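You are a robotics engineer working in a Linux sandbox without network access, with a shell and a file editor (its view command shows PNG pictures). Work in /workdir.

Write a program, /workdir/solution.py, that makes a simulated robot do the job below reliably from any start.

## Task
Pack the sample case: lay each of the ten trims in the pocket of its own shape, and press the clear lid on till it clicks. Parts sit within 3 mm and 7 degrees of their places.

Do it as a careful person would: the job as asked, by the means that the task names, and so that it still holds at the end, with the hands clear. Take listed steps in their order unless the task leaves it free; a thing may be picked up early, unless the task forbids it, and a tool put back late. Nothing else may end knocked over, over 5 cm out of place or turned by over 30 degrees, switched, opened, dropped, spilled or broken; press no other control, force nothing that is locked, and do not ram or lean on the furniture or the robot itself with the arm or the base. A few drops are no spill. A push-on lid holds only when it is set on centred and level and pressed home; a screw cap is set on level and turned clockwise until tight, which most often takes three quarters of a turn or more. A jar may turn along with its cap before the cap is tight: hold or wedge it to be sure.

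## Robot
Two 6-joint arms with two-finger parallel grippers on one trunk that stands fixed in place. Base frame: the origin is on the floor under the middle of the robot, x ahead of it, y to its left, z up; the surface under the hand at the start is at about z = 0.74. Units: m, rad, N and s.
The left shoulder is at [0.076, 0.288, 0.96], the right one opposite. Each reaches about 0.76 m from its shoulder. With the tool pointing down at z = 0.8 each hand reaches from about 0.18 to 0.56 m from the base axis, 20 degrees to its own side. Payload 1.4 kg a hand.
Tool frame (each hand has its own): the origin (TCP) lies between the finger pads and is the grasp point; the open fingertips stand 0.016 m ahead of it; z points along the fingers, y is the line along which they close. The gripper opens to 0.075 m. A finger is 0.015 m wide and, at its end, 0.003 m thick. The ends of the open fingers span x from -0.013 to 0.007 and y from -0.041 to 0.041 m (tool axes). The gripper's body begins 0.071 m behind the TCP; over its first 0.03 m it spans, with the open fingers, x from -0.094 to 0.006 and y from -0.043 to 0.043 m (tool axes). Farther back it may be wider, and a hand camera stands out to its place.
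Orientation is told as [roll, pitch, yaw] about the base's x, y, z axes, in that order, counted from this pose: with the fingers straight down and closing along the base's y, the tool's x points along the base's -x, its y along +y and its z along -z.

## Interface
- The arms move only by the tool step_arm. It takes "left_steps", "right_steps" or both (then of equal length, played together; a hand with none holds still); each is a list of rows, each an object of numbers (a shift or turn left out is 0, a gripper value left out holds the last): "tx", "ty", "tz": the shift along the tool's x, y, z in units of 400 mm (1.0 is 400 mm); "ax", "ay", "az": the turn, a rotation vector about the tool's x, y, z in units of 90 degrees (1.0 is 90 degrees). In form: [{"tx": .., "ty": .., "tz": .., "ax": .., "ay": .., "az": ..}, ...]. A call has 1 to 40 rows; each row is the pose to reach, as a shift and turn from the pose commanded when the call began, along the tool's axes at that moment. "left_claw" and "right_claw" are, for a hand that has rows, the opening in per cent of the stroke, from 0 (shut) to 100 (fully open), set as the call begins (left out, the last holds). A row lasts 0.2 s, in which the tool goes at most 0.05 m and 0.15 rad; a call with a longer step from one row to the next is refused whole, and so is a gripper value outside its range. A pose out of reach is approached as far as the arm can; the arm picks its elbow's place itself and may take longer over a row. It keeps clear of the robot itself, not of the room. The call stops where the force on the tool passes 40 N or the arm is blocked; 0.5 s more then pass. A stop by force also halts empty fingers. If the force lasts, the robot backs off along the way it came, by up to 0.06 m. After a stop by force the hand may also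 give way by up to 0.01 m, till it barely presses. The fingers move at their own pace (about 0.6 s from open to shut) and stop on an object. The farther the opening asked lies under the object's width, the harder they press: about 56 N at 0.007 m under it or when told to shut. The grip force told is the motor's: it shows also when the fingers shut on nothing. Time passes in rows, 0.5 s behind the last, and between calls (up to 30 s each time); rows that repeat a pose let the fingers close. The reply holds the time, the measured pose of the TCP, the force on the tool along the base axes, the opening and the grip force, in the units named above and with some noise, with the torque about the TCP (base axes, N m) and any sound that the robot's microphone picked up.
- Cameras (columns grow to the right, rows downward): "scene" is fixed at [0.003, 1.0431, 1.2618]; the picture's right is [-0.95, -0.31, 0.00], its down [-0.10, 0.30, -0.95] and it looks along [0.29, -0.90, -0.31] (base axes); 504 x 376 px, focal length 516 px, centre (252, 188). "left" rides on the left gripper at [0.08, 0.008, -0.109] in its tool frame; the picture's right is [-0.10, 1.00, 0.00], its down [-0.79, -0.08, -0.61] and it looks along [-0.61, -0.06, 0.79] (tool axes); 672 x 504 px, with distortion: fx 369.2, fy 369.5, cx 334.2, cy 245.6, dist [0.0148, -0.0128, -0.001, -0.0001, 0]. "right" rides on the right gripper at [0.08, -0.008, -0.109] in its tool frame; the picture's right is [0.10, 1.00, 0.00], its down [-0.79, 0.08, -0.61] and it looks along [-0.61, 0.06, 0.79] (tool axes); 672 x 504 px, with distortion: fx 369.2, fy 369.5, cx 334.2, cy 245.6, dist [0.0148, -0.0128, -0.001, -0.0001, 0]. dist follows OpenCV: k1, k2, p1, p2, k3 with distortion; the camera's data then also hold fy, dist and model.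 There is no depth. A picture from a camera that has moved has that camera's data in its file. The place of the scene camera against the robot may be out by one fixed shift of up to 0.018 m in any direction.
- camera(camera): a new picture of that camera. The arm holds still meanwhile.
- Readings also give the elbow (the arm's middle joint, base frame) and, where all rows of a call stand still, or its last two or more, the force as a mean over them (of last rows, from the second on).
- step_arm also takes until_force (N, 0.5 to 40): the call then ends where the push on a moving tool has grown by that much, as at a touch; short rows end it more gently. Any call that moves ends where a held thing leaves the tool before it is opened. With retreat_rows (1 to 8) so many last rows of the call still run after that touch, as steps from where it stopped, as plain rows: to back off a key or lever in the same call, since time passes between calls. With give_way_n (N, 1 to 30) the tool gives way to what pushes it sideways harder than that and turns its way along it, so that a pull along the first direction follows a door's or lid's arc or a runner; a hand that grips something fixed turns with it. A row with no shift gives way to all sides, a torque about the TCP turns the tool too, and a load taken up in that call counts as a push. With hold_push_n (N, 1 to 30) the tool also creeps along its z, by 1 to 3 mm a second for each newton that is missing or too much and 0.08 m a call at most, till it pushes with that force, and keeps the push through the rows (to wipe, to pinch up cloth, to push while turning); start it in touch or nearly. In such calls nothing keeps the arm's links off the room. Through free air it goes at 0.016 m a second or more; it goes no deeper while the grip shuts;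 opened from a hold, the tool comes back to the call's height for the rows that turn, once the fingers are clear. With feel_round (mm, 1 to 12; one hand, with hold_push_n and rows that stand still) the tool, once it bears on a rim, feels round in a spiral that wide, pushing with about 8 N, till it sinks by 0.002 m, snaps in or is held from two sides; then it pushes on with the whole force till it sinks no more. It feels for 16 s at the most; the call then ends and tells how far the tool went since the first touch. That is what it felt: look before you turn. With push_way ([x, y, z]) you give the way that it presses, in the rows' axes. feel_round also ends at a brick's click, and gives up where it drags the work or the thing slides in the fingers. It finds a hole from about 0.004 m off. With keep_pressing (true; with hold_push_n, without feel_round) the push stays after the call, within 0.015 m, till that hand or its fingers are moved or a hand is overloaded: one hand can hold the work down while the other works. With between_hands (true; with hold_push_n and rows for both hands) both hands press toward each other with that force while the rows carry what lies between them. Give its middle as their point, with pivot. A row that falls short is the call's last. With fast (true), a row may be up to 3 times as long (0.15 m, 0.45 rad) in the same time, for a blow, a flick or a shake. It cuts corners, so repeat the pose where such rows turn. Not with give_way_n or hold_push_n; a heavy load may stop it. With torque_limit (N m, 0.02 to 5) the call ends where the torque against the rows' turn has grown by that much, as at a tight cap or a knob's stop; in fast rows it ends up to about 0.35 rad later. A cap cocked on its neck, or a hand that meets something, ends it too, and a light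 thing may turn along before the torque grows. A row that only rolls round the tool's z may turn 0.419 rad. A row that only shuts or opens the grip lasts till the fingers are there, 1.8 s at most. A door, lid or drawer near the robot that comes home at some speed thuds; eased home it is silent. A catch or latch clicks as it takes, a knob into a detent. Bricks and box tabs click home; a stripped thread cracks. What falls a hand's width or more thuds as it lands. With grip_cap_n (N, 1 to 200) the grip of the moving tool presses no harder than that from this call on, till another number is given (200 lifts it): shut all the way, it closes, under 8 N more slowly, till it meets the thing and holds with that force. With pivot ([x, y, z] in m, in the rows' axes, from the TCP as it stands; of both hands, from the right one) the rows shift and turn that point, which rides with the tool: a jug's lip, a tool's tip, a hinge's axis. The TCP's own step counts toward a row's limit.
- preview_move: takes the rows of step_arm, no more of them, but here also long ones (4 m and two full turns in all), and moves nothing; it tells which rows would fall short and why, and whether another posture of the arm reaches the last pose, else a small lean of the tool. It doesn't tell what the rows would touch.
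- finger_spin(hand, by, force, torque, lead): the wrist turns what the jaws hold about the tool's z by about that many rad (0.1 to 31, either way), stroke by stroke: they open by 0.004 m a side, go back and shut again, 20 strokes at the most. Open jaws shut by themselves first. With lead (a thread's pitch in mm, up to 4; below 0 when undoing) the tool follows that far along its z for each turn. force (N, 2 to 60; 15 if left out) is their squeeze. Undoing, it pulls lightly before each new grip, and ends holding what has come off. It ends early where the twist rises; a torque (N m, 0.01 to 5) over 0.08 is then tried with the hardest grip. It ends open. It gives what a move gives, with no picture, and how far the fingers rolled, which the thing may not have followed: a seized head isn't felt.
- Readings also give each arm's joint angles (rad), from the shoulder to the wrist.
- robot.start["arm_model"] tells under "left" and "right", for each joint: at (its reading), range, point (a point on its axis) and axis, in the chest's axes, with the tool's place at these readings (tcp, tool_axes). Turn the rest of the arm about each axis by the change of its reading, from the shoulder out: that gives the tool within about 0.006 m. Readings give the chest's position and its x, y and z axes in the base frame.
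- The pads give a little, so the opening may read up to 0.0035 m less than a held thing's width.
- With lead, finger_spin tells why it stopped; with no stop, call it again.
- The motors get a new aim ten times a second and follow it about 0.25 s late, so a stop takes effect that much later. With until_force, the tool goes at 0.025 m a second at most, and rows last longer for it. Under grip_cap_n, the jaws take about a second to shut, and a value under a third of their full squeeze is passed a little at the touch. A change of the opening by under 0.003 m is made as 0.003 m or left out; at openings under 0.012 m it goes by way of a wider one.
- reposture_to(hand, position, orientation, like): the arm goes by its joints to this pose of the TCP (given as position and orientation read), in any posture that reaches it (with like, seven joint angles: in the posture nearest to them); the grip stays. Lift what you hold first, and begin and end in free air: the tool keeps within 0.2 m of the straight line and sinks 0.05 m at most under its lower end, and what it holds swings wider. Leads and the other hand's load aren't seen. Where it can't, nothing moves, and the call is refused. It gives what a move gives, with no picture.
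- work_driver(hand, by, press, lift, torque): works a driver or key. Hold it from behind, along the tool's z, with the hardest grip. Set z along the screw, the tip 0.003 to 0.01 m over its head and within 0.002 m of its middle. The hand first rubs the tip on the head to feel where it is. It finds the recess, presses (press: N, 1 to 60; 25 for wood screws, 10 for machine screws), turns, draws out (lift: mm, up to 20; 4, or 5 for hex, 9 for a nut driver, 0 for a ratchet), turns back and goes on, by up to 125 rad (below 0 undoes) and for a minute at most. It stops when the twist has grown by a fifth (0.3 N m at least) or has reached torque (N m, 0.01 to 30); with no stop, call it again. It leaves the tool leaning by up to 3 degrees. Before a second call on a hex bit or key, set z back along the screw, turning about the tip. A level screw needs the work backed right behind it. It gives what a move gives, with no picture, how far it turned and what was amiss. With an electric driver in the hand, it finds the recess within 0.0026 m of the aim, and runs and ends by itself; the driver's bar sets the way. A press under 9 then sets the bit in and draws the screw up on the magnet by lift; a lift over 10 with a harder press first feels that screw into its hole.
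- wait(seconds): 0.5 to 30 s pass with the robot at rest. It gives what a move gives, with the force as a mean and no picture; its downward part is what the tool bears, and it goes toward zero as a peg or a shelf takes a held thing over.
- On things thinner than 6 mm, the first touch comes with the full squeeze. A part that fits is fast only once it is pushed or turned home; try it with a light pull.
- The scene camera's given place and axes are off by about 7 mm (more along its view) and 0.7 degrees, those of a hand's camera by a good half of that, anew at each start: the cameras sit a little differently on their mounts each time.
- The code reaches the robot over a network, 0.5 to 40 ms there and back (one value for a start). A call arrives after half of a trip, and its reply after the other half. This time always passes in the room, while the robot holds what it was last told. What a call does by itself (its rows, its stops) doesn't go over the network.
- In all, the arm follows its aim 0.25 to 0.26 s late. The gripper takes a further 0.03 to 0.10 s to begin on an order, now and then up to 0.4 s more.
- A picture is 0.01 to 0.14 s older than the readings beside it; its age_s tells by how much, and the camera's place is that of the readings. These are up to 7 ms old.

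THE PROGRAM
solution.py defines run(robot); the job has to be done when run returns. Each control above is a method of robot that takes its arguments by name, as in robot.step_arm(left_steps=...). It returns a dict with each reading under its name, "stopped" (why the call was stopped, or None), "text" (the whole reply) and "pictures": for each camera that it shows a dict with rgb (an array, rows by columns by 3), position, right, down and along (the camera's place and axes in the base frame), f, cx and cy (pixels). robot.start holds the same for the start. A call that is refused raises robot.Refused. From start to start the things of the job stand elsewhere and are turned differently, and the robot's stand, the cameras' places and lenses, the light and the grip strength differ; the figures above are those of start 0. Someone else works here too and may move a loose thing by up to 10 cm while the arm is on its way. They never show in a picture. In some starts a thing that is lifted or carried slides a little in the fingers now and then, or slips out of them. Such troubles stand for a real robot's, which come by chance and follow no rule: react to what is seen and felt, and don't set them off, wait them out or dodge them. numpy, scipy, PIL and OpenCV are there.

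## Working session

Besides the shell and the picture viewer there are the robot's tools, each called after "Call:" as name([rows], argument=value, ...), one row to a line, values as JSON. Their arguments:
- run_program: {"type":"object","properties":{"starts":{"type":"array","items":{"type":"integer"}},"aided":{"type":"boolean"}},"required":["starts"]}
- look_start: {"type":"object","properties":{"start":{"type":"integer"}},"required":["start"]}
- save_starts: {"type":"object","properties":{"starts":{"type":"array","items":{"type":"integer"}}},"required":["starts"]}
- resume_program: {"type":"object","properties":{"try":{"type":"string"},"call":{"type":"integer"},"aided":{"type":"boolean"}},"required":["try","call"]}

Start 0 reads:
time: 0.0
left_position: [0.3261, 0.0836, 0.958]
left_orientation: [0.003, -0.012, -0.012]
left_contact_force: [-0.5, 0.0, 0.9]
left_torque: [0.01, -0.03, 0.0]
left_width: 0.0749
left_grasp_force: 0.0
left_joint angles: [0.614, 0.407, 0.0, 1.421, 1.307, 1.581, 0.604]
left_elbow: [0.1621, 0.2281, 1.2032]
right_position: [0.3179, -0.2331, 0.9572]
right_orientation: [0.014, -0.002, 0.005]
right_contact_force: [0.0, -0.8, 0.1]
right_torque: [-0.01, 0.04, 0.0]
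right_width: 0.0749
right_grasp_force: 0.2
right_joint angles: [0.211, 0.141, 0.0, 1.765, 1.232, 1.557, 0.206]
right_elbow: [0.1161, -0.2879, 1.221]
chest position: [-0.0001, 0.0001, 0.9599]
chest axes: [[1.0, -0.0002, 0.0], [0.0002, 1.0, 0.0], [0.0, 0.0, 1.0]]
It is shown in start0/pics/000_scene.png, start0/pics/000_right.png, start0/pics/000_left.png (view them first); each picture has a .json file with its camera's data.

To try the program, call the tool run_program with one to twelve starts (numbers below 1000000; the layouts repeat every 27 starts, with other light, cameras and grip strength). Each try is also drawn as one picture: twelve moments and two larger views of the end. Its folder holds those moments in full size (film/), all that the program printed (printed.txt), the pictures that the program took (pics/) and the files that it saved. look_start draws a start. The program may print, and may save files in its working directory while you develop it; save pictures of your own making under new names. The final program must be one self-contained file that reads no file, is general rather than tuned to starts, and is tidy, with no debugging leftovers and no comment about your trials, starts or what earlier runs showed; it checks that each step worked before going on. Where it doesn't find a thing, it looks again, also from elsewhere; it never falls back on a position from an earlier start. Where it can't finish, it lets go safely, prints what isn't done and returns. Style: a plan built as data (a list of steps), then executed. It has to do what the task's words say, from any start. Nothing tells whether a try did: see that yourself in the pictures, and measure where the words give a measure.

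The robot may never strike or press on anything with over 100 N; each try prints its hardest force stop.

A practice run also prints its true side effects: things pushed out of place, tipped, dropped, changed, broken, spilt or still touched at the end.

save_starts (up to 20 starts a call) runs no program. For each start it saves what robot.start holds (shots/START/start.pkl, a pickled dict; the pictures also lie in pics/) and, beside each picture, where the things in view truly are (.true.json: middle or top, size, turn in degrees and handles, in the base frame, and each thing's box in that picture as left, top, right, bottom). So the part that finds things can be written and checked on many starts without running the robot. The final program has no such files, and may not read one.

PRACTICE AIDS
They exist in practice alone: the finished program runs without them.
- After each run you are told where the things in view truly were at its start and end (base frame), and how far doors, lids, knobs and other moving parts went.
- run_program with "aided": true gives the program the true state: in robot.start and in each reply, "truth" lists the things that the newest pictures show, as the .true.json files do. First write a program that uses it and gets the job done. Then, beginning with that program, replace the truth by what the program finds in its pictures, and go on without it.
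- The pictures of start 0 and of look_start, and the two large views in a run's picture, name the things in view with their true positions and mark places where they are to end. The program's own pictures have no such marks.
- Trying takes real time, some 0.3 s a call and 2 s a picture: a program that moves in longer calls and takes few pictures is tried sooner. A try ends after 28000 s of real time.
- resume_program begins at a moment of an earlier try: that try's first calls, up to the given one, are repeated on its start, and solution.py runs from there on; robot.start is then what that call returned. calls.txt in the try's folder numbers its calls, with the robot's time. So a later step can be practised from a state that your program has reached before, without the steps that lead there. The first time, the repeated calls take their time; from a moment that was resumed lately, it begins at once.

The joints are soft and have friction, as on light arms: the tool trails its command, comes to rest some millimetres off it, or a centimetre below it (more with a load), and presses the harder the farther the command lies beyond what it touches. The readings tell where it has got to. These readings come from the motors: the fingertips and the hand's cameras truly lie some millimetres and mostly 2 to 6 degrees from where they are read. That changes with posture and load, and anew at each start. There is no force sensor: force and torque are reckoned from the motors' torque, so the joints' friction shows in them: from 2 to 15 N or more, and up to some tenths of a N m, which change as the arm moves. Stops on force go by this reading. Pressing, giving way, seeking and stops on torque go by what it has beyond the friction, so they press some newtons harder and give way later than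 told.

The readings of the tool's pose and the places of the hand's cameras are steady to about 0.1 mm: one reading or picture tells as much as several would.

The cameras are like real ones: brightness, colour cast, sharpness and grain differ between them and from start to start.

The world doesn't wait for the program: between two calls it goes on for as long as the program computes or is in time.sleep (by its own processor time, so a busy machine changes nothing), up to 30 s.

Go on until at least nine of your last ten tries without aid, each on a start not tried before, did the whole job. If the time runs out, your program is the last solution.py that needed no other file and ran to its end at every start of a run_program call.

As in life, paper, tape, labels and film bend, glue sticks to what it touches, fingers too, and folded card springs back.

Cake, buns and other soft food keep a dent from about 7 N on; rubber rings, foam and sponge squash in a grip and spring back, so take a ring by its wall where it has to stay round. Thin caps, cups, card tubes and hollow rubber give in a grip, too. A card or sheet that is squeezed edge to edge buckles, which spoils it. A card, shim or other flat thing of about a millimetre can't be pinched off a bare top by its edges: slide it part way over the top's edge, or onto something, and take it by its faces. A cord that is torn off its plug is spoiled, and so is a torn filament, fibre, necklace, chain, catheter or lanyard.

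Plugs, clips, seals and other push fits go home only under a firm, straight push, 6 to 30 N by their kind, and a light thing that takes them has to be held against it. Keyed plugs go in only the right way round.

```bash
cd /workdir; ls -laR . | head -50; cat start0/pics/*.json; nproc; free -g; python3 -c "import cv2, numpy, scipy; print(cv2.__version__, numpy.__version__, scipy.__version__)"; python3 --version; pip list 2>/dev/null
```

```text
.:
total 16
drwxr-xr-x  4 agent agent 4096 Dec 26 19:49 .
drwxr-xr-x 22 root  root  4096 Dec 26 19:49 ..
drwxr-xr-x  2 agent agent 4096 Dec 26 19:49 pics
drwxr-xr-x  3 agent agent 4096 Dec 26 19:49 start0

./pics:
total 8
drwxr-xr-x 2 agent agent 4096 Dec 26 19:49 .
drwxr-xr-x 4 agent agent 4096 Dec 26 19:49 ..

./start0:
total 12
drwxr-xr-x 3 agent agent 4096 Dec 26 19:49 .
drwxr-xr-x 4 agent agent 4096 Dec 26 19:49 ..
drwxr-xr-x 2 agent agent 4096 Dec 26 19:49 pics

./start0/pics:
total 1216
drwxr-xr-x 2 agent agent   4096 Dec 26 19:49 .
drwxr-xr-x 3 agent agent   4096 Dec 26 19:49 ..
-rw-r--r-- 1 agent agent    276 Jan  1  1970 000_left.json
-rw-r--r-- 1 agent agent 487746 Jan  1  1970 000_left.png
-rw-r--r-- 1 agent agent    278 Jan  1  1970 000_right.json
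-rw-r--r-- 1 agent agent 403806 Jan  1  1970 000_right.png
-rw-r--r-- 1 agent agent    196 Jan  1  1970 000_scene.json
-rw-r--r-- 1 agent agent 325156 Jan  1  1970 000_scene.png
{"position": [0.2451, 0.0914, 1.0663], "right": [0.1086, 0.994, 0.005], "down": [0.7784, -0.0881, 0.6217], "along": [0.6185, -0.0637, -0.7833], "f": 369.2, "cx": 334.2, "cy": 245.6, "fy": 369.5, "dist": [0.0148, -0.0128, -0.001, -0.0001, 0], "model": "radial", "age_s": 0.052}{"position": [0.2378, -0.2433, 1.0666], "right": [-0.1025, 0.9947, 0.0139], "down": [0.7857, 0.0724, 0.6144], "along": [0.6101, 0.0738, -0.7889], "f": 369.2, "cx": 334.2, "cy": 245.6, "fy": 369.5, "dist": [0.0148, -0.0128, -0.001, -0.0001, 0], "model": "radial", "age_s": 0.025}{"position": [0.003, 1.0431, 1.2618], "right": [-0.951, -0.309, 0.0], "down": [-0.0972, 0.2991, -0.9492], "along": [0.2934, -0.9028, -0.3145], "f": 516.5, "cx": 252.0, "cy": 188.0, "age_s": 0.096}2
               total        used        free      shared  buff/cache   available
Mem:               3           0           3           0           0           3
Swap:              0           0           0
4.12.0 2.3.5 1.16.1
Python 3.13.15
```

View /workdir/start0/pics/000_scene.png

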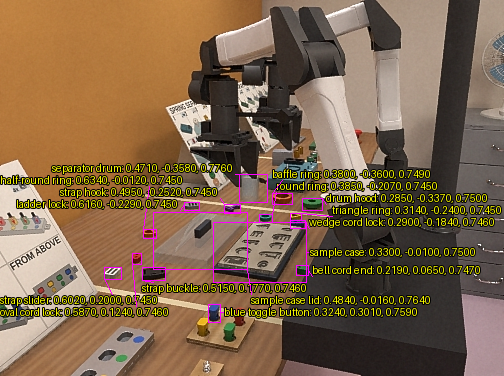

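View /workdir/start0/pics/000_right.png

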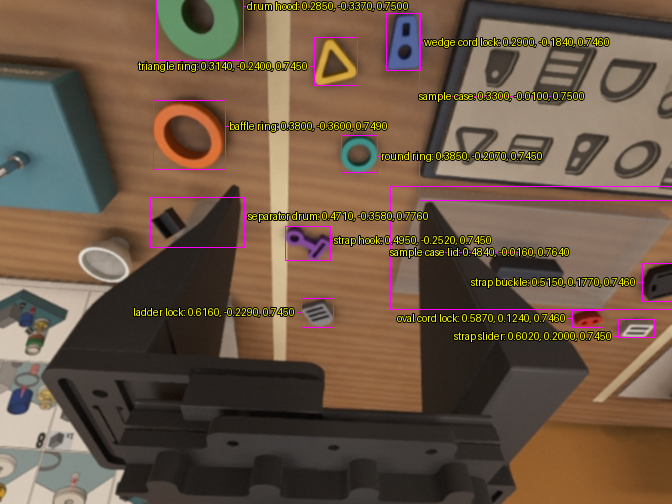

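View /workdir/start0/pics/000_left.png

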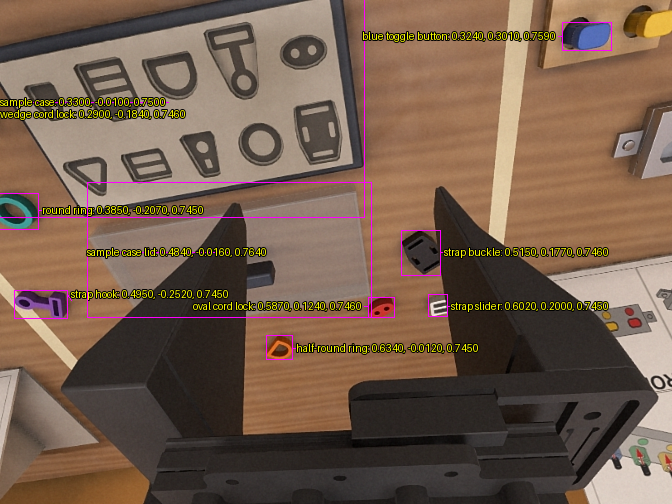

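Call:
save_starts(starts=[0,1,2,3,4,5,6,7,8,9,10,11,12,13])

```text
shots/0: start.pkl, pics/000_scene.true.json, pics/000_right.true.json, pics/000_left.true.json
shots/1: start.pkl, pics/000_scene.true.json, pics/000_right.true.json, pics/000_left.true.json
shots/2: start.pkl, pics/000_scene.true.json, pics/000_right.true.json, pics/000_left.true.json
shots/3: start.pkl, pics/000_scene.true.json, pics/000_right.true.json, pics/000_left.true.json
shots/4: start.pkl, pics/000_scene.true.json, pics/000_right.true.json, pics/000_left.true.json
shots/5: start.pkl, pics/000_scene.true.json, pics/000_right.true.json, pics/000_left.true.json
shots/6: start.pkl, pics/000_scene.true.json, pics/000_right.true.json, pics/000_left.true.json
shots/7: start.pkl, pics/000_scene.true.json, pics/000_right.true.json, pics/000_left.true.json
shots/8: start.pkl, pics/000_scene.true.json, pics/000_right.true.json, pics/000_left.true.json
shots/9: start.pkl, pics/000_scene.true.json, pics/000_right.true.json, pics/000_left.true.json
shots/10: start.pkl, pics/000_scene.true.json, pics/000_right.true.json, pics/000_left.true.json
shots/11: start.pkl, pics/000_scene.true.json, pics/000_right.true.json, pics/000_left.true.json
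shots/12: start.pkl, pics/000_scene.true.json, pics/000_right.true.json, pics/000_left.true.json
shots/13: start.pkl, pics/000_scene.true.json, pics/000_right.true.json, pics/000_left.true.json
```

```bash
cd /workdir; ls -R shots | head -30; cat shots/0/pics/*left.true.json
```

```text
shots:
0
1
10
11
12
13
2
3
4
5
6
7
8
9

shots/0:
pics
start.pkl

shots/0/pics:
000_left.json
000_left.png
000_left.true.json
000_right.json
000_right.png
000_right.true.json
000_scene.json
000_scene.png
000_scene.true.json
{"time_s": 0.0, "things": [{"name": "sample case", "centre": [0.33, -0.01, 0.75], "size": [0.27, 0.144, 0.021], "yaw": -90.0, "tilt": 0, "foot_top_z": [0.74, 0.761], "box": [-14, -17, 364, 217]}, {"name": "strap buckle", "centre": [0.515, 0.177, 0.746], "size": [0.034, 0.048, 0.012], "yaw": 119.0, "tilt": 0, "foot_top_z": [0.74, 0.752], "box": [401, 230, 440, 275]}, {"name": "round ring", "centre": [0.385, -0.207, 0.745], "size": [0.034, 0.034, 0.01], "yaw": 162.0, "tilt": 0, "foot_top_z": [0.74, 0.75], "box": [-9, 193, 38, 229]}, {"name": "wedge cord lock", "centre": [0.29, -0.184, 0.746], "size": [0.026, 0.036, 0.013], "yaw": 99.0, "tilt": 0, "foot_top_z": [0.74, 0.753], "box": [-14, 105, -3, 123]}, {"name": "strap slider", "centre": [0.602, 0.2, 0.745], "size": [0.033, 0.024, 0.01], "yaw": -86.0, "tilt": 0, "foot_top_z": [0.74, 0.75], "box": [428, 294, 447, 316]}, {"name": "triangle ring", "centre": [0.314, -0.24, 0.745], "size": [0.034, 0.031, 0.01], "yaw": -133.0, "tilt": 0, "foot_top_z": [0.74, 0.75]}, {"name": "oval cord lock", "centre": [0.587, 0.124, 0.746], "size": [0.032, 0.019, 0.013], "yaw": 111.0, "tilt": 0, "foot_top_z": [0.74, 0.753], "box": [368, 297, 394, 317]}, {"name": "strap hook", "centre": [0.495, -0.252, 0.745], "size": [0.032, 0.047, 0.01], "yaw":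 153.0, "tilt": 0, "foot_top_z": [0.74, 0.75], "box": [14, 290, 67, 318]}, {"name": "half-round ring", "centre": [0.634, -0.012, 0.745], "size": [0.034, 0.028, 0.01], "yaw": -41.0, "tilt": 0, "foot_top_z": [0.74, 0.75], "box": [266, 335, 292, 359]}, {"name": "ladder lock", "centre": [0.616, -0.229, 0.745], "size": [0.033, 0.04, 0.01], "yaw": -61.0, "tilt": 0, "foot_top_z": [0.74, 0.75]}, {"name": "bell cord end", "centre": [0.219, 0.065, 0.747], "size": [0.019, 0.024, 0.014], "yaw": -86.0, "tilt": 0, "foot_top_z": [0.74, 0.754]}, {"name": "sample case lid", "centre": [0.484, -0.016, 0.764], "size": [0.258, 0.132, 0.048], "yaw": -90.0, "tilt": 0, "foot_top_z": [0.74, 0.788], "box": [87, 182, 371, 317]}, {"name": "drum hood", "centre": [0.285, -0.337, 0.75], "size": [0.059, 0.059, 0.02], "yaw": -90.0, "tilt": 0, "foot_top_z": [0.74, 0.76]}, {"name": "baffle ring", "centre": [0.38, -0.36, 0.749], "size": [0.059, 0.059, 0.018], "yaw": -90.0, "tilt": 0, "foot_top_z": [0.74, 0.758]}, {"name": "separator drum", "centre": [0.471, -0.358, 0.776], "size": [0.083, 0.06, 0.072], "yaw": -140.0, "tilt": 0, "foot_top_z": [0.74, 0.812]}, {"name": "blue toggle button", "centre": [0.324, 0.301, 0.759], "size": [0.023, 0.016, 0.028], "yaw": -90.0, "tilt": 0, "foot_top_z": [0.745, 0.773], "box": [562, 22, 611, 50]}]}
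```

Call:
save_starts(starts=[14,15,16,17,18,19,20,21,22,23,24,25,26])

```text
shots/14: start.pkl, pics/000_scene.true.json, pics/000_right.true.json, pics/000_left.true.json
shots/15: start.pkl, pics/000_scene.true.json, pics/000_right.true.json, pics/000_left.true.json
shots/16: start.pkl, pics/000_scene.true.json, pics/000_right.true.json, pics/000_left.true.json
shots/17: start.pkl, pics/000_scene.true.json, pics/000_right.true.json, pics/000_left.true.json
shots/18: start.pkl, pics/000_scene.true.json, pics/000_right.true.json, pics/000_left.true.json
shots/19: start.pkl, pics/000_scene.true.json, pics/000_right.true.json, pics/000_left.true.json
shots/20: start.pkl, pics/000_scene.true.json, pics/000_right.true.json, pics/000_left.true.json
shots/21: start.pkl, pics/000_scene.true.json, pics/000_right.true.json, pics/000_left.true.json
shots/22: start.pkl, pics/000_scene.true.json, pics/000_right.true.json, pics/000_left.true.json
shots/23: start.pkl, pics/000_scene.true.json, pics/000_right.true.json, pics/000_left.true.json
shots/24: start.pkl, pics/000_scene.true.json, pics/000_right.true.json, pics/000_left.true.json
shots/25: start.pkl, pics/000_scene.true.json, pics/000_right.true.json, pics/000_left.true.json
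shots/26: start.pkl, pics/000_scene.true.json, pics/000_right.true.json, pics/000_left.true.json
```

```bash
cd /workdir; cat > /tmp/a.py <<'E'
import json,glob,pickle
for s in range(27):
    T={}
    for f in glob.glob(f'shots/{s}/pics/*.true.json'):
        for t in json.load(open(f))['things']: T[t['name']]=t
    if s<5:
        print('---',s)
        for n,t in T.items(): print('  ',n,t['centre'],t['size'],t['yaw'],{k:v for k,v in t.items() if k not in('name','centre','size','yaw','box','tilt')})
d=pickle.load(open('shots/0/start.pkl','rb'))
for k,v in d.items():
    if k!='pictures': print(k,repr(v))
for k,v in d['pictures'].items(): print(k,{a:(b if a!='rgb' else b.shape) for a,b in v.items()})
E
python3 /tmp/a.py
```

```text
--- 0
   sample case [0.33, -0.01, 0.75] [0.27, 0.144, 0.021] -90.0 {'foot_top_z': [0.74, 0.761]}
   strap buckle [0.515, 0.177, 0.746] [0.034, 0.048, 0.012] 119.0 {'foot_top_z': [0.74, 0.752]}
   round ring [0.385, -0.207, 0.745] [0.034, 0.034, 0.01] 162.0 {'foot_top_z': [0.74, 0.75]}
   wedge cord lock [0.29, -0.184, 0.746] [0.026, 0.036, 0.013] 99.0 {'foot_top_z': [0.74, 0.753]}
   strap slider [0.602, 0.2, 0.745] [0.033, 0.024, 0.01] -86.0 {'foot_top_z': [0.74, 0.75]}
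   triangle ring [0.314, -0.24, 0.745] [0.034, 0.031, 0.01] -133.0 {'foot_top_z': [0.74, 0.75]}
   oval cord lock [0.587, 0.124, 0.746] [0.032, 0.019, 0.013] 111.0 {'foot_top_z': [0.74, 0.753]}
   strap hook [0.495, -0.252, 0.745] [0.032, 0.047, 0.01] 153.0 {'foot_top_z': [0.74, 0.75]}
   half-round ring [0.634, -0.012, 0.745] [0.034, 0.028, 0.01] -41.0 {'foot_top_z': [0.74, 0.75]}
   ladder lock [0.616, -0.229, 0.745] [0.033, 0.04, 0.01] -61.0 {'foot_top_z': [0.74, 0.75]}
   bell cord end [0.219, 0.065, 0.747] [0.019, 0.024, 0.014] -86.0 {'foot_top_z': [0.74, 0.754]}
   sample case lid [0.484, -0.016, 0.764] [0.258, 0.132, 0.048] -90.0 {'foot_top_z': [0.74, 0.788]}
   drum hood [0.285, -0.337, 0.75] [0.059, 0.059, 0.02] -90.0 {'foot_top_z': [0.74, 0.76]}
   baffle ring [0.38, -0.36, 0.749] [0.059, 0.059, 0.018] -90.0 {'foot_top_z': [0.74, 0.758]}
   separator drum [0.471, -0.358, 0.776] [0.083, 0.06, 0.072] -140.0 {'foot_top_z': [0.74, 0.812]}
   blue toggle button [0.324, 0.301, 0.759] [0.023, 0.016, 0.028] -90.0 {'foot_top_z': [0.745, 0.773]}
--- 1
   sample case [0.377, 0.015, 0.75] [0.27, 0.144, 0.021] -91.0 {'foot_top_z': [0.74, 0.761]}
   strap buckle [0.504, 0.153, 0.746] [0.034, 0.048, 0.012] -158.0 {'foot_top_z': [0.74, 0.752]}
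   round ring [0.321, -0.2, 0.745] [0.034, 0.034, 0.01] -160.0 {'foot_top_z': [0.74, 0.75]}
   wedge cord lock [0.466, -0.182, 0.746] [0.026, 0.036, 0.013] 111.0 {'foot_top_z': [0.74, 0.753]}
   strap slider [0.488, -0.002, 0.745] [0.033, 0.024, 0.01] -109.0 {'foot_top_z': [0.74, 0.75]}
   triangle ring [0.251, -0.181, 0.745] [0.034, 0.031, 0.01] 138.0 {'foot_top_z': [0.74, 0.75]}
   oval cord lock [0.245, 0.142, 0.746] [0.032, 0.019, 0.013] 122.0 {'foot_top_z': [0.74, 0.753]}
   strap hook [0.514, -0.102, 0.745] [0.032, 0.047, 0.01] -114.0 {'foot_top_z': [0.74, 0.75]}
   half-round ring [0.644, 0.193, 0.745] [0.034, 0.028, 0.01] -92.0 {'foot_top_z': [0.74, 0.75]}
   ladder lock [0.683, -0.275, 0.745] [0.033, 0.04, 0.01] -7.0 {'foot_top_z': [0.74, 0.75]}
   bell cord end [0.569, 0.261, 0.747] [0.019, 0.024, 0.014] -81.0 {'foot_top_z': [0.74, 0.754]}
   sample case lid [0.706, -0.069, 0.764] [0.258, 0.132, 0.048] 62.0 {'foot_top_z': [0.74, 0.788]}
   toggle spring [0.33, 0.508, 0.753] [0.011, 0.011, 0.017] -90.0 {'foot_top_z': [0.745, 0.762]}
   green toggle button [0.326, 0.349, 0.759] [0.023, 0.016, 0.028] -90.0 {'foot_top_z': [0.745, 0.773]}
--- 2
   sample case [0.38, 0.14, 0.75] [0.27, 0.144, 0.021] -90.0 {'foot_top_z': [0.74, 0.761]}
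   strap buckle [0.256, 0.159, 0.746] [0.034, 0.048, 0.012] -26.0 {'foot_top_z': [0.74, 0.752]}
   round ring [0.38, -0.052, 0.745] [0.034, 0.034, 0.01] -114.0 {'foot_top_z': [0.74, 0.75]}
   wedge cord lock [0.316, -0.08, 0.746] [0.026, 0.036, 0.013] -179.0 {'foot_top_z': [0.74, 0.753]}
   strap slider [0.508, 0.375, 0.745] [0.033, 0.024, 0.01] -8.0 {'foot_top_z': [0.74, 0.75]}
   triangle ring [0.256, 0.003, 0.745] [0.034, 0.031, 0.01] -60.0 {'foot_top_z': [0.74, 0.75]}
   oval cord lock [0.384, 0.352, 0.746] [0.032, 0.019, 0.013] 124.0 {'foot_top_z': [0.74, 0.753]}
   strap hook [0.664, -0.07, 0.745] [0.032, 0.047, 0.01] -113.0 {'foot_top_z': [0.74, 0.75]}
   half-round ring [0.452, 0.452, 0.745] [0.034, 0.028, 0.01] 115.0 {'foot_top_z': [0.74, 0.75]}
   ladder lock [0.601, -0.026, 0.745] [0.033, 0.04, 0.01] -172.0 {'foot_top_z': [0.74, 0.75]}
   bell cord end [0.624, 0.345, 0.747] [0.019, 0.024, 0.014] 107.0 {'foot_top_z': [0.74, 0.754]}
   sample case lid [0.557, 0.178, 0.764] [0.258, 0.132, 0.048] -84.0 {'foot_top_z': [0.74, 0.788]}
   drum hood [0.335, -0.187, 0.75] [0.059, 0.059, 0.02] -90.0 {'foot_top_z': [0.74, 0.76]}
   red toggle button [0.326, 0.451, 0.759] [0.023, 0.016, 0.028] -90.0 {'foot_top_z': [0.745, 0.773]}
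   blue toggle button [0.374, 0.451, 0.759] [0.023, 0.016, 0.028] -90.0 {'foot_top_z': [0.745, 0.773]}
   button holder [0.35, 0.475, 0.745] [0.092, 0.092, 0.01] -90.0 {'foot_top_z': [0.74, 0.75]}
--- 3
   sample case [0.404, 0.079, 0.75] [0.27, 0.144, 0.021] -87.0 {'foot_top_z': [0.74, 0.761]}
   strap buckle [0.579, 0.252, 0.746] [0.034, 0.048, 0.012] -147.0 {'foot_top_z': [0.74, 0.752]}
   round ring [0.334, -0.215, 0.745] [0.034, 0.034, 0.01] 169.0 {'foot_top_z': [0.74, 0.75]}
   wedge cord lock [0.403, -0.215, 0.746] [0.026, 0.036, 0.013] 16.0 {'foot_top_z': [0.74, 0.753]}
   strap slider [0.68, 0.192, 0.745] [0.033, 0.024, 0.01] 178.0 {'foot_top_z': [0.74, 0.75]}
   triangle ring [0.421, -0.12, 0.745] [0.034, 0.031, 0.01] -96.0 {'foot_top_z': [0.74, 0.75]}
   oval cord lock [0.307, 0.332, 0.746] [0.032, 0.019, 0.013] 46.0 {'foot_top_z': [0.74, 0.753]}
   strap hook [0.632, -0.195, 0.745] [0.032, 0.047, 0.01] -131.0 {'foot_top_z': [0.74, 0.75]}
   half-round ring [0.537, 0.146, 0.745] [0.034, 0.028, 0.01] 149.0 {'foot_top_z': [0.74, 0.75]}
   ladder lock [0.501, -0.142, 0.745] [0.033, 0.04, 0.01] -72.0 {'foot_top_z': [0.74, 0.75]}
   bell cord end [0.524, 0.262, 0.747] [0.019, 0.024, 0.014] -164.0 {'foot_top_z': [0.74, 0.754]}
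   sample case lid [0.724, 0.041, 0.764] [0.258, 0.132, 0.048] 12.0 {'foot_top_z': [0.74, 0.788]}
   drum hood [0.385, -0.287, 0.75] [0.059, 0.059, 0.02] -90.0 {'foot_top_z': [0.74, 0.76]}
   red toggle button [0.376, 0.351, 0.759] [0.023, 0.016, 0.028] -90.0 {'foot_top_z': [0.745, 0.773]}
   blue toggle button [0.424, 0.351, 0.759] [0.023, 0.016, 0.028] -90.0 {'foot_top_z': [0.745, 0.773]}
   green toggle button [0.376, 0.399, 0.759] [0.023, 0.016, 0.028] -90.0 {'foot_top_z': [0.745, 0.773]}
--- 4
   sample case [0.356, 0.076, 0.75] [0.27, 0.144, 0.021] -76.0 {'foot_top_z': [0.74, 0.761]}
   strap buckle [0.324, 0.28, 0.746] [0.034, 0.048, 0.012] -158.0 {'foot_top_z': [0.74, 0.752]}
   round ring [0.36, -0.168, 0.745] [0.034, 0.034, 0.01] -90.0 {'foot_top_z': [0.74, 0.75]}
   wedge cord lock [0.67, 0.014, 0.746] [0.026, 0.036, 0.013] 155.0 {'foot_top_z': [0.74, 0.753]}
   strap slider [0.519, 0.148, 0.745] [0.033, 0.024, 0.01] -73.0 {'foot_top_z': [0.74, 0.75]}
   triangle ring [0.457, -0.117, 0.745] [0.034, 0.031, 0.01] 91.0 {'foot_top_z': [0.74, 0.75]}
   oval cord lock [0.26, 0.311, 0.746] [0.032, 0.019, 0.013] 102.0 {'foot_top_z': [0.74, 0.753]}
   strap hook [0.31, -0.167, 0.745] [0.032, 0.047, 0.01] -179.0 {'foot_top_z': [0.74, 0.75]}
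   half-round ring [0.578, 0.222, 0.745] [0.034, 0.028, 0.01] 172.0 {'foot_top_z': [0.74, 0.75]}
   ladder lock [0.631, -0.198, 0.745] [0.033, 0.04, 0.01] 79.0 {'foot_top_z': [0.74, 0.75]}
   bell cord end [0.571, 0.128, 0.747] [0.019, 0.024, 0.014] -115.0 {'foot_top_z': [0.74, 0.754]}
   sample case lid [0.559, -0.031, 0.764] [0.258, 0.132, 0.048] -90.0 {'foot_top_z': [0.74, 0.788]}
   red toggle button [0.326, 0.351, 0.759] [0.023, 0.016, 0.028] -90.0 {'foot_top_z': [0.745, 0.773]}
   blue toggle button [0.374, 0.351, 0.759] [0.023, 0.016, 0.028] -90.0 {'foot_top_z': [0.745, 0.773]}
   rotor [0.308, -0.451, 0.747] [0.043, 0.043, 0.014] -70.0 {'foot_top_z': [0.74, 0.754]}
   small thumb nut [0.308, -0.515, 0.747] [0.023, 0.023, 0.014] -90.0 {'foot_top_z': [0.74, 0.754]}
stopped None
text 'time: 0.0\nleft_position: [0.3261, 0.0836, 0.958]\nleft_orientation: [0.003, -0.012, -0.012]\nleft_contact_force: [-0.5, 0.0, 0.9]\nleft_torque: [0.01, -0.03, 0.0]\nleft_width: 0.0749\nleft_grasp_force: 0.0\nleft_joint angles: [0.614, 0.407, 0.0, 1.421, 1.307, 1.581, 0.604]\nleft_elbow: [0.1621, 0.2281, 1.2032]\nright_position: [0.3179, -0.2331, 0.9572]\nright_orientation: [0.014, -0.002, 0.005]\nright_contact_force: [0.0, -0.8, 0.1]\nright_torque: [-0.01, 0.04, 0.0]\nright_width: 0.0749\nright_grasp_force: 0.2\nright_joint angles: [0.211, 0.141, 0.0, 1.765, 1.232, 1.557, 0.206]\nright_elbow: [0.1161, -0.2879, 1.221]\nchest position: [-0.0001, 0.0001, 0.9599]\nchest axes: [[1.0, -0.0002, 0.0], [0.0002, 1.0, 0.0], [0.0, 0.0, 1.0]]'
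time 0.0
left_position [0.3261, 0.0836, 0.958]
left_orientation [0.003, -0.012, -0.012]
left_contact_force [-0.5, 0.0, 0.9]
left_torque [0.01, -0.03, 0.0]
left_width 0.0749
left_grasp_force 0.0
left_joint angles [0.614, 0.407, 0.0, 1.421, 1.307, 1.581, 0.604]
left_elbow [0.1621, 0.2281, 1.2032]
right_position [0.3179, -0.2331, 0.9572]
right_orientation [0.014, -0.002, 0.005]
right_contact_force [0.0, -0.8, 0.1]
right_torque [-0.01, 0.04, 0.0]
right_width 0.0749
right_grasp_force 0.2
right_joint angles [0.211, 0.141, 0.0, 1.765, 1.232, 1.557, 0.206]
right_elbow [0.1161, -0.2879, 1.221]
chest position [-0.0001, 0.0001, 0.9599]
chest axes [[1.0, -0.0002, 0.0], [0.0002, 1.0, 0.0], [0.0, 0.0, 1.0]]
arm_model {'left': {'at': [0.61453, 0.40596, 0.0, 1.42017, 1.30778, 1.58109, 0.60319], 'range': [[-2.58309, 3.01942], [-1.53589, 2.05949], [0.0, 0.0], [0.03491, 3.05433], [-1.53589, 1.53589], [0.03491, 3.10669], [-2.05949, 2.05949]], 'point': [[0.06, 0.3, -0.0409], [0.0763, 0.2884, 0.0], [0.0763, 0.2884, 0.0], [0.1615, 0.2283, 0.2425], [0.3676, 0.0829, 0.2387], [0.4003, 0.0599, 0.165], [0.3685, 0.0828, 0.1294]], 'axis': [[0.0, 0.0, -1.0], [0.5765, 0.8171, 0.0], [0.0, 0.0, 0.0], [0.5765, 0.8171, 0.0], [0.5765, 0.8171, 0.0], [0.817, -0.5765, 0.0076], [-0.0122, -0.0041, 0.9999]], 'slides': [False, False, False, False, False, False, False], 'tcp': [0.3261, 0.0838, -0.0021], 'tool_axes': [[-0.9999, 0.0113, -0.0122], [0.0112, 0.9999, 0.0042], [0.0122, 0.0041, -0.9999]]}, 'right': {'at': [0.21101, 0.1412, 0.0, 1.76453, 1.23168, 1.55683, 0.20612], 'range': [[-2.58309, 3.01942], [-1.53589, 2.05949], [0.0, 0.0], [0.03491, 3.05433], [-1.53589, 1.53589], [0.03491, 3.10669], [-2.05949, 2.05949]], 'point': [[0.06, -0.3, -0.0409], [0.0796, -0.2958, 0.0], [0.0796, -0.2958, 0.0], [0.1159, -0.288, 0.2614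], [0.3614, -0.2354, 0.2375], [0.4003, -0.2271, 0.1637], [0.3618, -0.2348, 0.1282]], 'axis': [[0.0, 0.0, 1.0], [-0.2095, 0.9778, 0.0], [0.0, 0.0, 0.0], [-0.2095, 0.9778, 0.0], [-0.2095, 0.9778, 0.0], [-0.9778, -0.2095, -0.0041], [0.0011, 0.0146, -0.9999]], 'slides': [False, False, False, False, False, False, False], 'tcp': [0.3179, -0.2331, -0.0028], 'tool_axes': [[-1.0, -0.0049, -0.0012], [-0.0049, 0.9999, 0.0145], [0.0011, 0.0146, -0.9999]]}}
scene {'position': array([0.003 , 1.0431, 1.2618]), 'right': array([-0.951, -0.309,  0.   ]), 'down': array([-0.0972,  0.2991, -0.9492]), 'along': array([ 0.2934, -0.9028, -0.3145]), 'f': 516.5, 'cx': 252.0, 'cy': 188.0, 'age_s': 0.096, 'rgb': (376, 504, 3)}
right {'position': array([ 0.2378, -0.2433,  1.0666]), 'right': array([-0.1025,  0.9947,  0.0139]), 'down': array([0.7857, 0.0724, 0.6144]), 'along': array([ 0.6101,  0.0738, -0.7889]), 'f': 369.2, 'cx': 334.2, 'cy': 245.6, 'fy': 369.5, 'dist': array([ 0.0148, -0.0128, -0.001 , -0.0001,  0.    ]), 'model': 'radial', 'age_s': 0.025, 'rgb': (504, 672, 3)}
left {'position': array([0.2451, 0.0914, 1.0663]), 'right': array([0.1086, 0.994 , 0.005 ]), 'down': array([ 0.7784, -0.0881,  0.6217]), 'along': array([ 0.6185, -0.0637, -0.7833]), 'f': 369.2, 'cx': 334.2, 'cy': 245.6, 'fy': 369.5, 'dist': array([ 0.0148, -0.0128, -0.001 , -0.0001,  0.    ]), 'model': 'radial', 'age_s': 0.052, 'rgb': (504, 672, 3)}
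```

```bash
cd /workdir; mkdir -p dev out; cat > dev/layouts.py <<'E'
import json,glob,pickle,cv2,numpy as np
ims=[]
for s in range(27):
    T={}
    for f in glob.glob(f'shots/{s}/pics/*.true.json'):
        for t in json.load(open(f))['things']: T[t['name']]=t
    d=pickle.load(open(f'shots/{s}/start.pkl','rb'))
    im=np.full((280,400,3),255,np.uint8)
    P=lambda x,y:(int(200-y*330),int(280-x*330))
    for n,t in T.items():
        c=np.array(t['centre'][:2]);a=np.radians(t['yaw']);R=np.array([[np.cos(a),-np.sin(a)],[np.sin(a),np.cos(a)]])
        q=[c+R@(np.array(k)*t['size'][:2]/2) for k in [(1,1),(1,-1),(-1,-1),(-1,1)]]
        col=(0,0,0) if n=='sample case' else (255,0,0) if 'lid' in n else (0,0,255) if any(k in n for k in['strap','cord','ladder','round ring','triangle']) else (0,160,0)
        cv2.polylines(im,[np.array([P(*p) for p in q])],True,col)
    for h in ('left','right'): cv2.circle(im,P(*d[h+'_position'][:2]),3,(0,0,0),-1)
    for y in(.3,-.3): cv2.circle(im,P(.06,y),5,(0,0,0),1)
    cv2.putText(im,str(s),(5,20),0,.6,(0,0,0)); cv2.rectangle(im,(0,0),(399,279),(128,128,128))
    ims.append(im)
    c=T['sample case'];l=T.get('sample case lid')
    tr=[t for n,t in T.items() if any(k in n for k in['strap','cord','ladder','round ring','triangle'])]
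    print(s,c['centre'],c['yaw'],l and l['centre'],l and l['yaw'],len(tr),'maxreach %.3f'%max(min(np.hypot(t['centre'][0]-.06,t['centre'][1]-y) for y in(.3,-.3)) for t in tr),'min %.3f'%min(min(np.hypot(t['centre'][0]-.06,t['centre'][1]-y) for y in(.3,-.3)) for t in tr),np.round(d['left_position'],2),np.round(d['right_position'],2),d['chest position'],c['foot_top_z'], d['pictures']['scene']['position'],d['pictures']['left']['f'])
ims.append(ims[0]*0+255)
cv2.imwrite('out/layouts.png',np.vstack([np.hstack(ims[i*4:i*4+4]) for i in range(7)]))
E
python3 dev/layouts.py
```

```text
0 [0.33, -0.01, 0.75] -90.0 [0.484, -0.016, 0.764] -90.0 10 maxreach 0.642 min 0.258 [0.33 0.08 0.96] [ 0.32 -0.23  0.96] [-0.0001, 0.0001, 0.9599] [0.74, 0.761] [0.003  1.0431 1.2618] 369.2
1 [0.377, 0.015, 0.75] -91.0 [0.706, -0.069, 0.764] 62.0 10 maxreach 0.624 min 0.225 [0.28 0.43 0.95] [ 0.35 -0.17  0.96] [-0.0001, 0.0001, 0.96] [0.74, 0.761] [0.685  0.9323 1.1863] 369.2
2 [0.38, 0.14, 0.75] -90.0 [0.557, 0.178, 0.764] -84.0 10 maxreach 0.646 min 0.241 [0.33 0.22 0.96] [ 0.26 -0.06  1.01] [-0.0, -0.0001, 0.9601] [0.74, 0.761] [0.7328 0.9175 1.1692] 369.2
3 [0.404, 0.079, 0.75] -87.0 [0.724, 0.041, 0.764] 12.0 10 maxreach 0.629 min 0.249 [0.3  0.15 1.  ] [ 0.3  -0.13  1.01] [-0.0002, -0.0001, 0.9601] [0.74, 0.761] [0.7095 0.8504 1.288 ] 369.2
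4 [0.356, 0.076, 0.75] -76.0 [0.559, -0.031, 0.764] -90.0 10 maxreach 0.674 min 0.200 [0.35 0.18 0.96] [ 0.28 -0.44  1.  ] [0.0, 0.0, 0.9601] [0.74, 0.761] [ 0.5688 -0.9093  1.1699] 369.2
5 [0.302, 0.05, 0.75] -90.0 [0.595, 0.043, 0.764] -160.0 10 maxreach 0.581 min 0.173 [0.34 0.21 0.96] [ 0.31 -0.11  0.96] [0.0002, 0.0, 0.9599] [0.74, 0.761] [ 0.2741 -0.7982  1.1568] 369.2
6 [0.256, 0.121, 0.75] 91.0 [0.494, 0.114, 0.764] -90.0 10 maxreach 0.631 min 0.282 [0.35 0.25 0.98] [ 0.27 -0.08  1.02] [-0.0, 0.0001, 0.96] [0.74, 0.761] [ 0.6262 -0.6569  1.2284] 369.2
7 [0.406, -0.023, 0.75] -84.0 [0.749, 0.087, 0.764] -96.0 10 maxreach 0.641 min 0.315 [0.28 0.44 1.  ] [ 0.35 -0.17  0.96] [0.0, -0.0, 0.9599] [0.74, 0.761] [0.6109 0.931  1.153 ] 369.2
8 [0.28, 0.04, 0.75] -90.0 [0.441, 0.079, 0.764] -91.0 10 maxreach 0.545 min 0.157 [0.3  0.16 0.98] [ 0.3  -0.15  1.02] [0.0001, -0.0001, 0.9601] [0.74, 0.761] [0.2288 0.8698 1.0908] 369.2
9 [0.343, 0.08, 0.75] -88.0 [0.502, 0.09, 0.764] -90.0 10 maxreach 0.637 min 0.219 [0.3  0.15 0.98] [ 0.32 -0.1   0.96] [0.0, 0.0001, 0.96] [0.74, 0.761] [0.5255 0.9154 1.0504] 369.2
10 [0.337, 0.088, 0.75] -90.0 [0.624, 0.085, 0.764] -175.0 10 maxreach 0.629 min 0.189 [0.3  0.14 0.96] [ 0.31 -0.12  0.98] [-0.0001, -0.0, 0.9601] [0.74, 0.761] [0.0999 0.8538 1.1873] 369.2
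11 [0.419, -0.008, 0.75] -89.0 [0.588, -0.014, 0.764] -87.0 10 maxreach 0.727 min 0.300 [0.31 0.12 1.  ] [ 0.35 -0.18  0.96] [-0.0, -0.0, 0.96] [0.74, 0.761] [ 0.3111 -0.7905  1.1086] 369.2
12 [0.33, 0.09, 0.75] -90.0 [0.556, 0.132, 0.764] -5.0 10 maxreach 0.663 min 0.261 [0.32 0.24 1.02] [ 0.32 -0.08  0.96] [-0.0001, -0.0001, 0.9598] [0.74, 0.761] [0.2757 0.9484 1.223 ] 369.2
13 [0.363, -0.091, 0.75] -93.0 [0.668, -0.004, 0.764] 98.0 10 maxreach 0.649 min 0.203 [0.32 0.09 0.96] [ 0.33 -0.21  0.96] [0.0001, 0.0, 0.9598] [0.74, 0.761] [0.1435 0.7346 1.1561] 369.2
14 [0.352, -0.067, 0.75] -96.0 [0.58, -0.052, 0.764] 79.0 10 maxreach 0.601 min 0.182 [0.29 0.41 0.96] [ 0.34 -0.2   0.96] [-0.0002, 0.0001, 0.96] [0.74, 0.761] [0.5678 0.8675 1.2494] 369.2
15 [0.398, 0.124, 0.75] -95.0 [0.682, 0.13, 0.764] 14.0 10 maxreach 0.697 min 0.223 [0.32 0.23 0.96] [ 0.32 -0.08  0.96] [0.0001, 0.0, 0.9599] [0.74, 0.761] [ 0.5353 -0.6633  1.1956] 369.2
16 [0.314, 0.172, 0.75] -93.0 [0.506, 0.133, 0.764] -90.0 10 maxreach 0.700 min 0.299 [0.35 0.25 0.96] [ 0.32 -0.09  0.96] [-0.0001, -0.0001, 0.9601] [0.74, 0.761] [0.6    0.8863 1.1004] 369.2
17 [0.394, 0.134, 0.75] -82.0 [0.665, 0.048, 0.764] 0.0 10 maxreach 0.578 min 0.249 [0.28 0.19 1.02] [ 0.32 -0.08  0.96] [-0.0001, -0.0001, 0.96] [0.74, 0.761] [0.5063 0.9766 1.085 ] 369.2
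18 [0.33, -0.06, 0.75] -90.0 [0.607, -0.035, 0.764] 49.0 10 maxreach 0.482 min 0.179 [0.3  0.4  0.96] [ 0.32 -0.22  0.96] [0.0002, -0.0001, 0.9599] [0.74, 0.761] [ 0.0741 -1.1314  1.1871] 369.2
19 [0.33, 0.04, 0.75] -90.0 [0.522, 0.06, 0.764] -90.0 10 maxreach 0.650 min 0.167 [0.3  0.12 0.96] [ 0.27 -0.46  1.  ] [0.0002, 0.0, 0.96] [0.74, 0.761] [0.5696 0.7265 1.0443] 369.2
20 [0.323, 0.043, 0.75] -92.0 [0.628, 0.036, 0.764] -20.0 10 maxreach 0.575 min 0.172 [0.35 0.18 0.96] [ 0.3  -0.13  1.  ] [-0.0, -0.0, 0.9599] [0.74, 0.761] [ 0.5557 -0.74    1.2232] 369.2
21 [0.273, 0.029, 0.75] -88.0 [0.601, -0.015, 0.764] 32.0 10 maxreach 0.514 min 0.291 [0.32 0.11 0.96] [ 0.3  -0.15  1.  ] [-0.0, 0.0001, 0.96] [0.74, 0.761] [0.3866 0.8516 1.067 ] 369.2
22 [0.36, -0.019, 0.75] -97.0 [0.536, -0.121, 0.764] -91.0 10 maxreach 0.688 min 0.251 [0.27 0.44 0.96] [ 0.36 -0.23  0.98] [0.0, -0.0001, 0.96] [0.74, 0.761] [ 0.6809 -0.7838  1.247 ] 369.2
23 [0.424, 0.083, 0.75] -88.0 [0.678, 0.096, 0.764] 85.0 10 maxreach 0.661 min 0.313 [0.24 0.49 0.99] [ 0.26 -0.06  0.99] [-0.0001, 0.0001, 0.9602] [0.74, 0.761] [ 0.3686 -0.733   1.0615] 369.2
24 [0.406, 0.109, 0.75] -85.0 [0.702, 0.167, 0.764] 13.0 10 maxreach 0.715 min 0.253 [0.35 0.24 0.96] [ 0.26 -0.08  0.99] [-0.0, -0.0, 0.9599] [0.74, 0.761] [ 0.6873 -0.6154  1.2404] 369.2
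25 [0.313, 0.011, 0.75] -79.0 [0.502, 0.04, 0.764] -90.0 10 maxreach 0.664 min 0.213 [0.27 0.45 1.01] [ 0.34 -0.2   0.96] [-0.0, -0.0001, 0.96] [0.74, 0.761] [0.5141 0.9549 1.0578] 369.2
26 [0.373, 0.017, 0.75] -87.0 [0.539, -0.003, 0.764] -90.0 10 maxreach 0.646 min 0.271 [0.3  0.14 0.96] [ 0.3  -0.14  0.96] [0.0, 0.0001, 0.96] [0.74, 0.761] [ 0.5485 -0.7883  1.2642] 369.2
```

View /workdir/out/layouts.png

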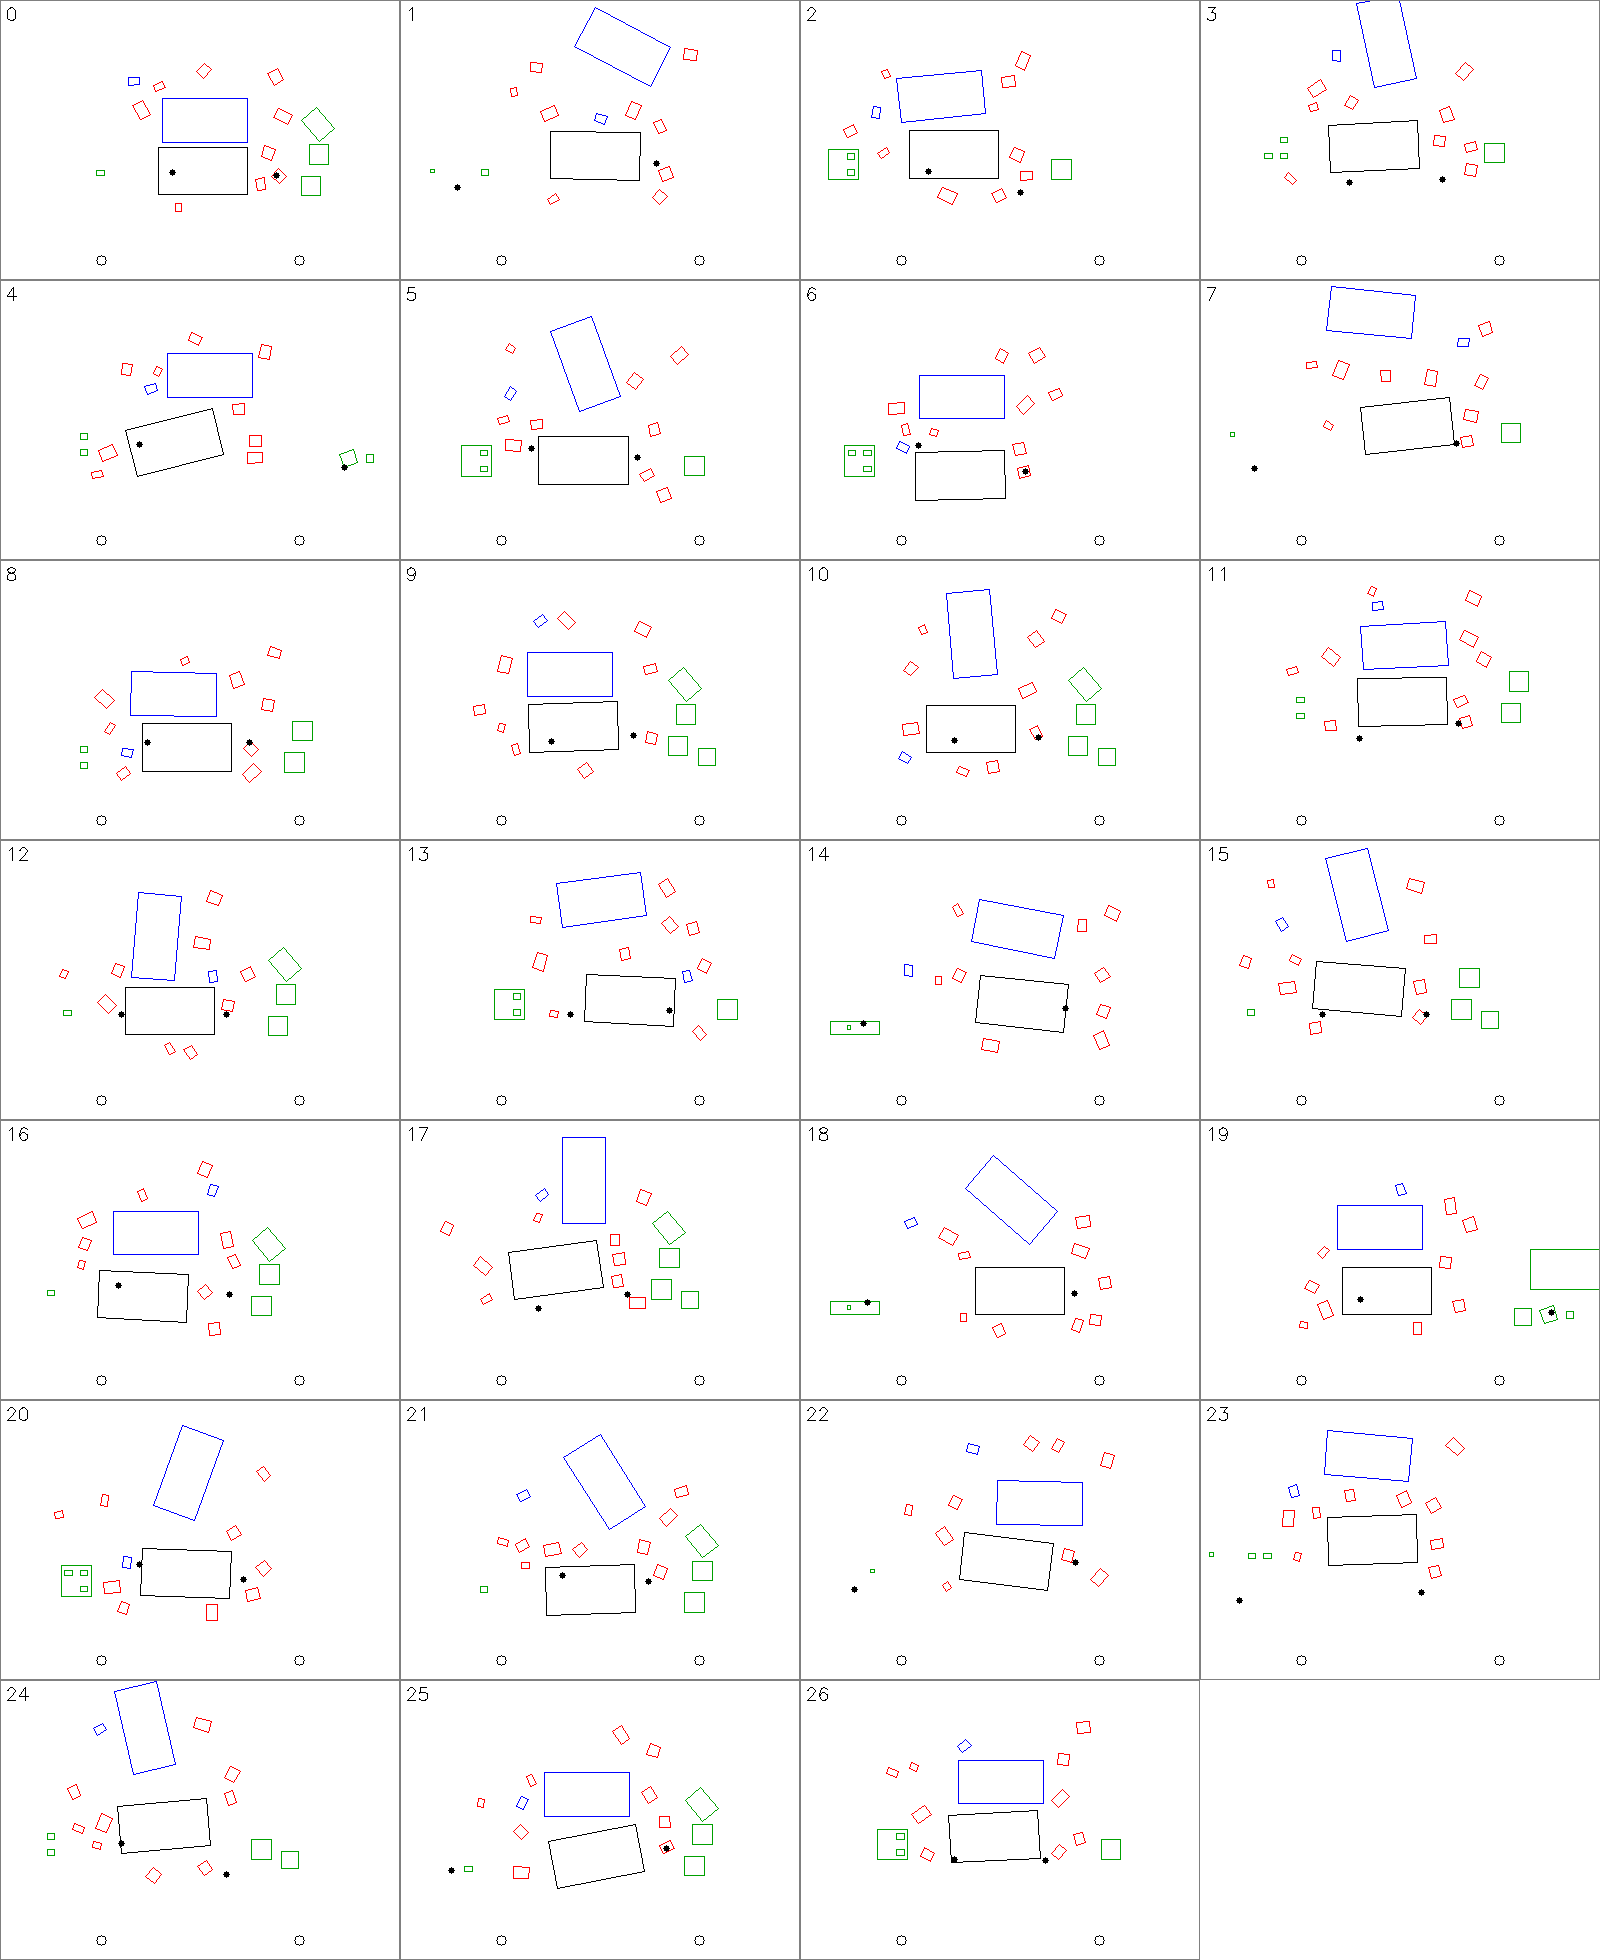

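```bash
cd /workdir; cat > dev/mont.py <<'E'
import cv2,numpy as np,sys
def mont(files,out,cols=3,scale=1.0):
    ims=[cv2.imread(f) if isinstance(f,str) else f for f in files]
    ims=[cv2.resize(i,None,fx=scale,fy=scale,interpolation=cv2.INTER_AREA if scale<1 else cv2.INTER_CUBIC) for i in ims]
    H=max(i.shape[0] for i in ims);W=max(i.shape[1] for i in ims)
    ims=[cv2.copyMakeBorder(i,0,H-i.shape[0],0,W-i.shape[1],0) for i in ims]
    while len(ims)%cols: ims.append(ims[0]*0)
    cv2.imwrite(out,np.vstack([np.hstack(ims[i:i+cols]) for i in range(0,len(ims),cols)]))
if __name__=='__main__':
    mont(sys.argv[4:],sys.argv[1],int(sys.argv[2]),float(sys.argv[3]))
E
python3 dev/mont.py out/m.png 3 1 shots/{0,2,3,4,5,6,8,9,10}/pics/000_left.png
```

```text
(no output)
```

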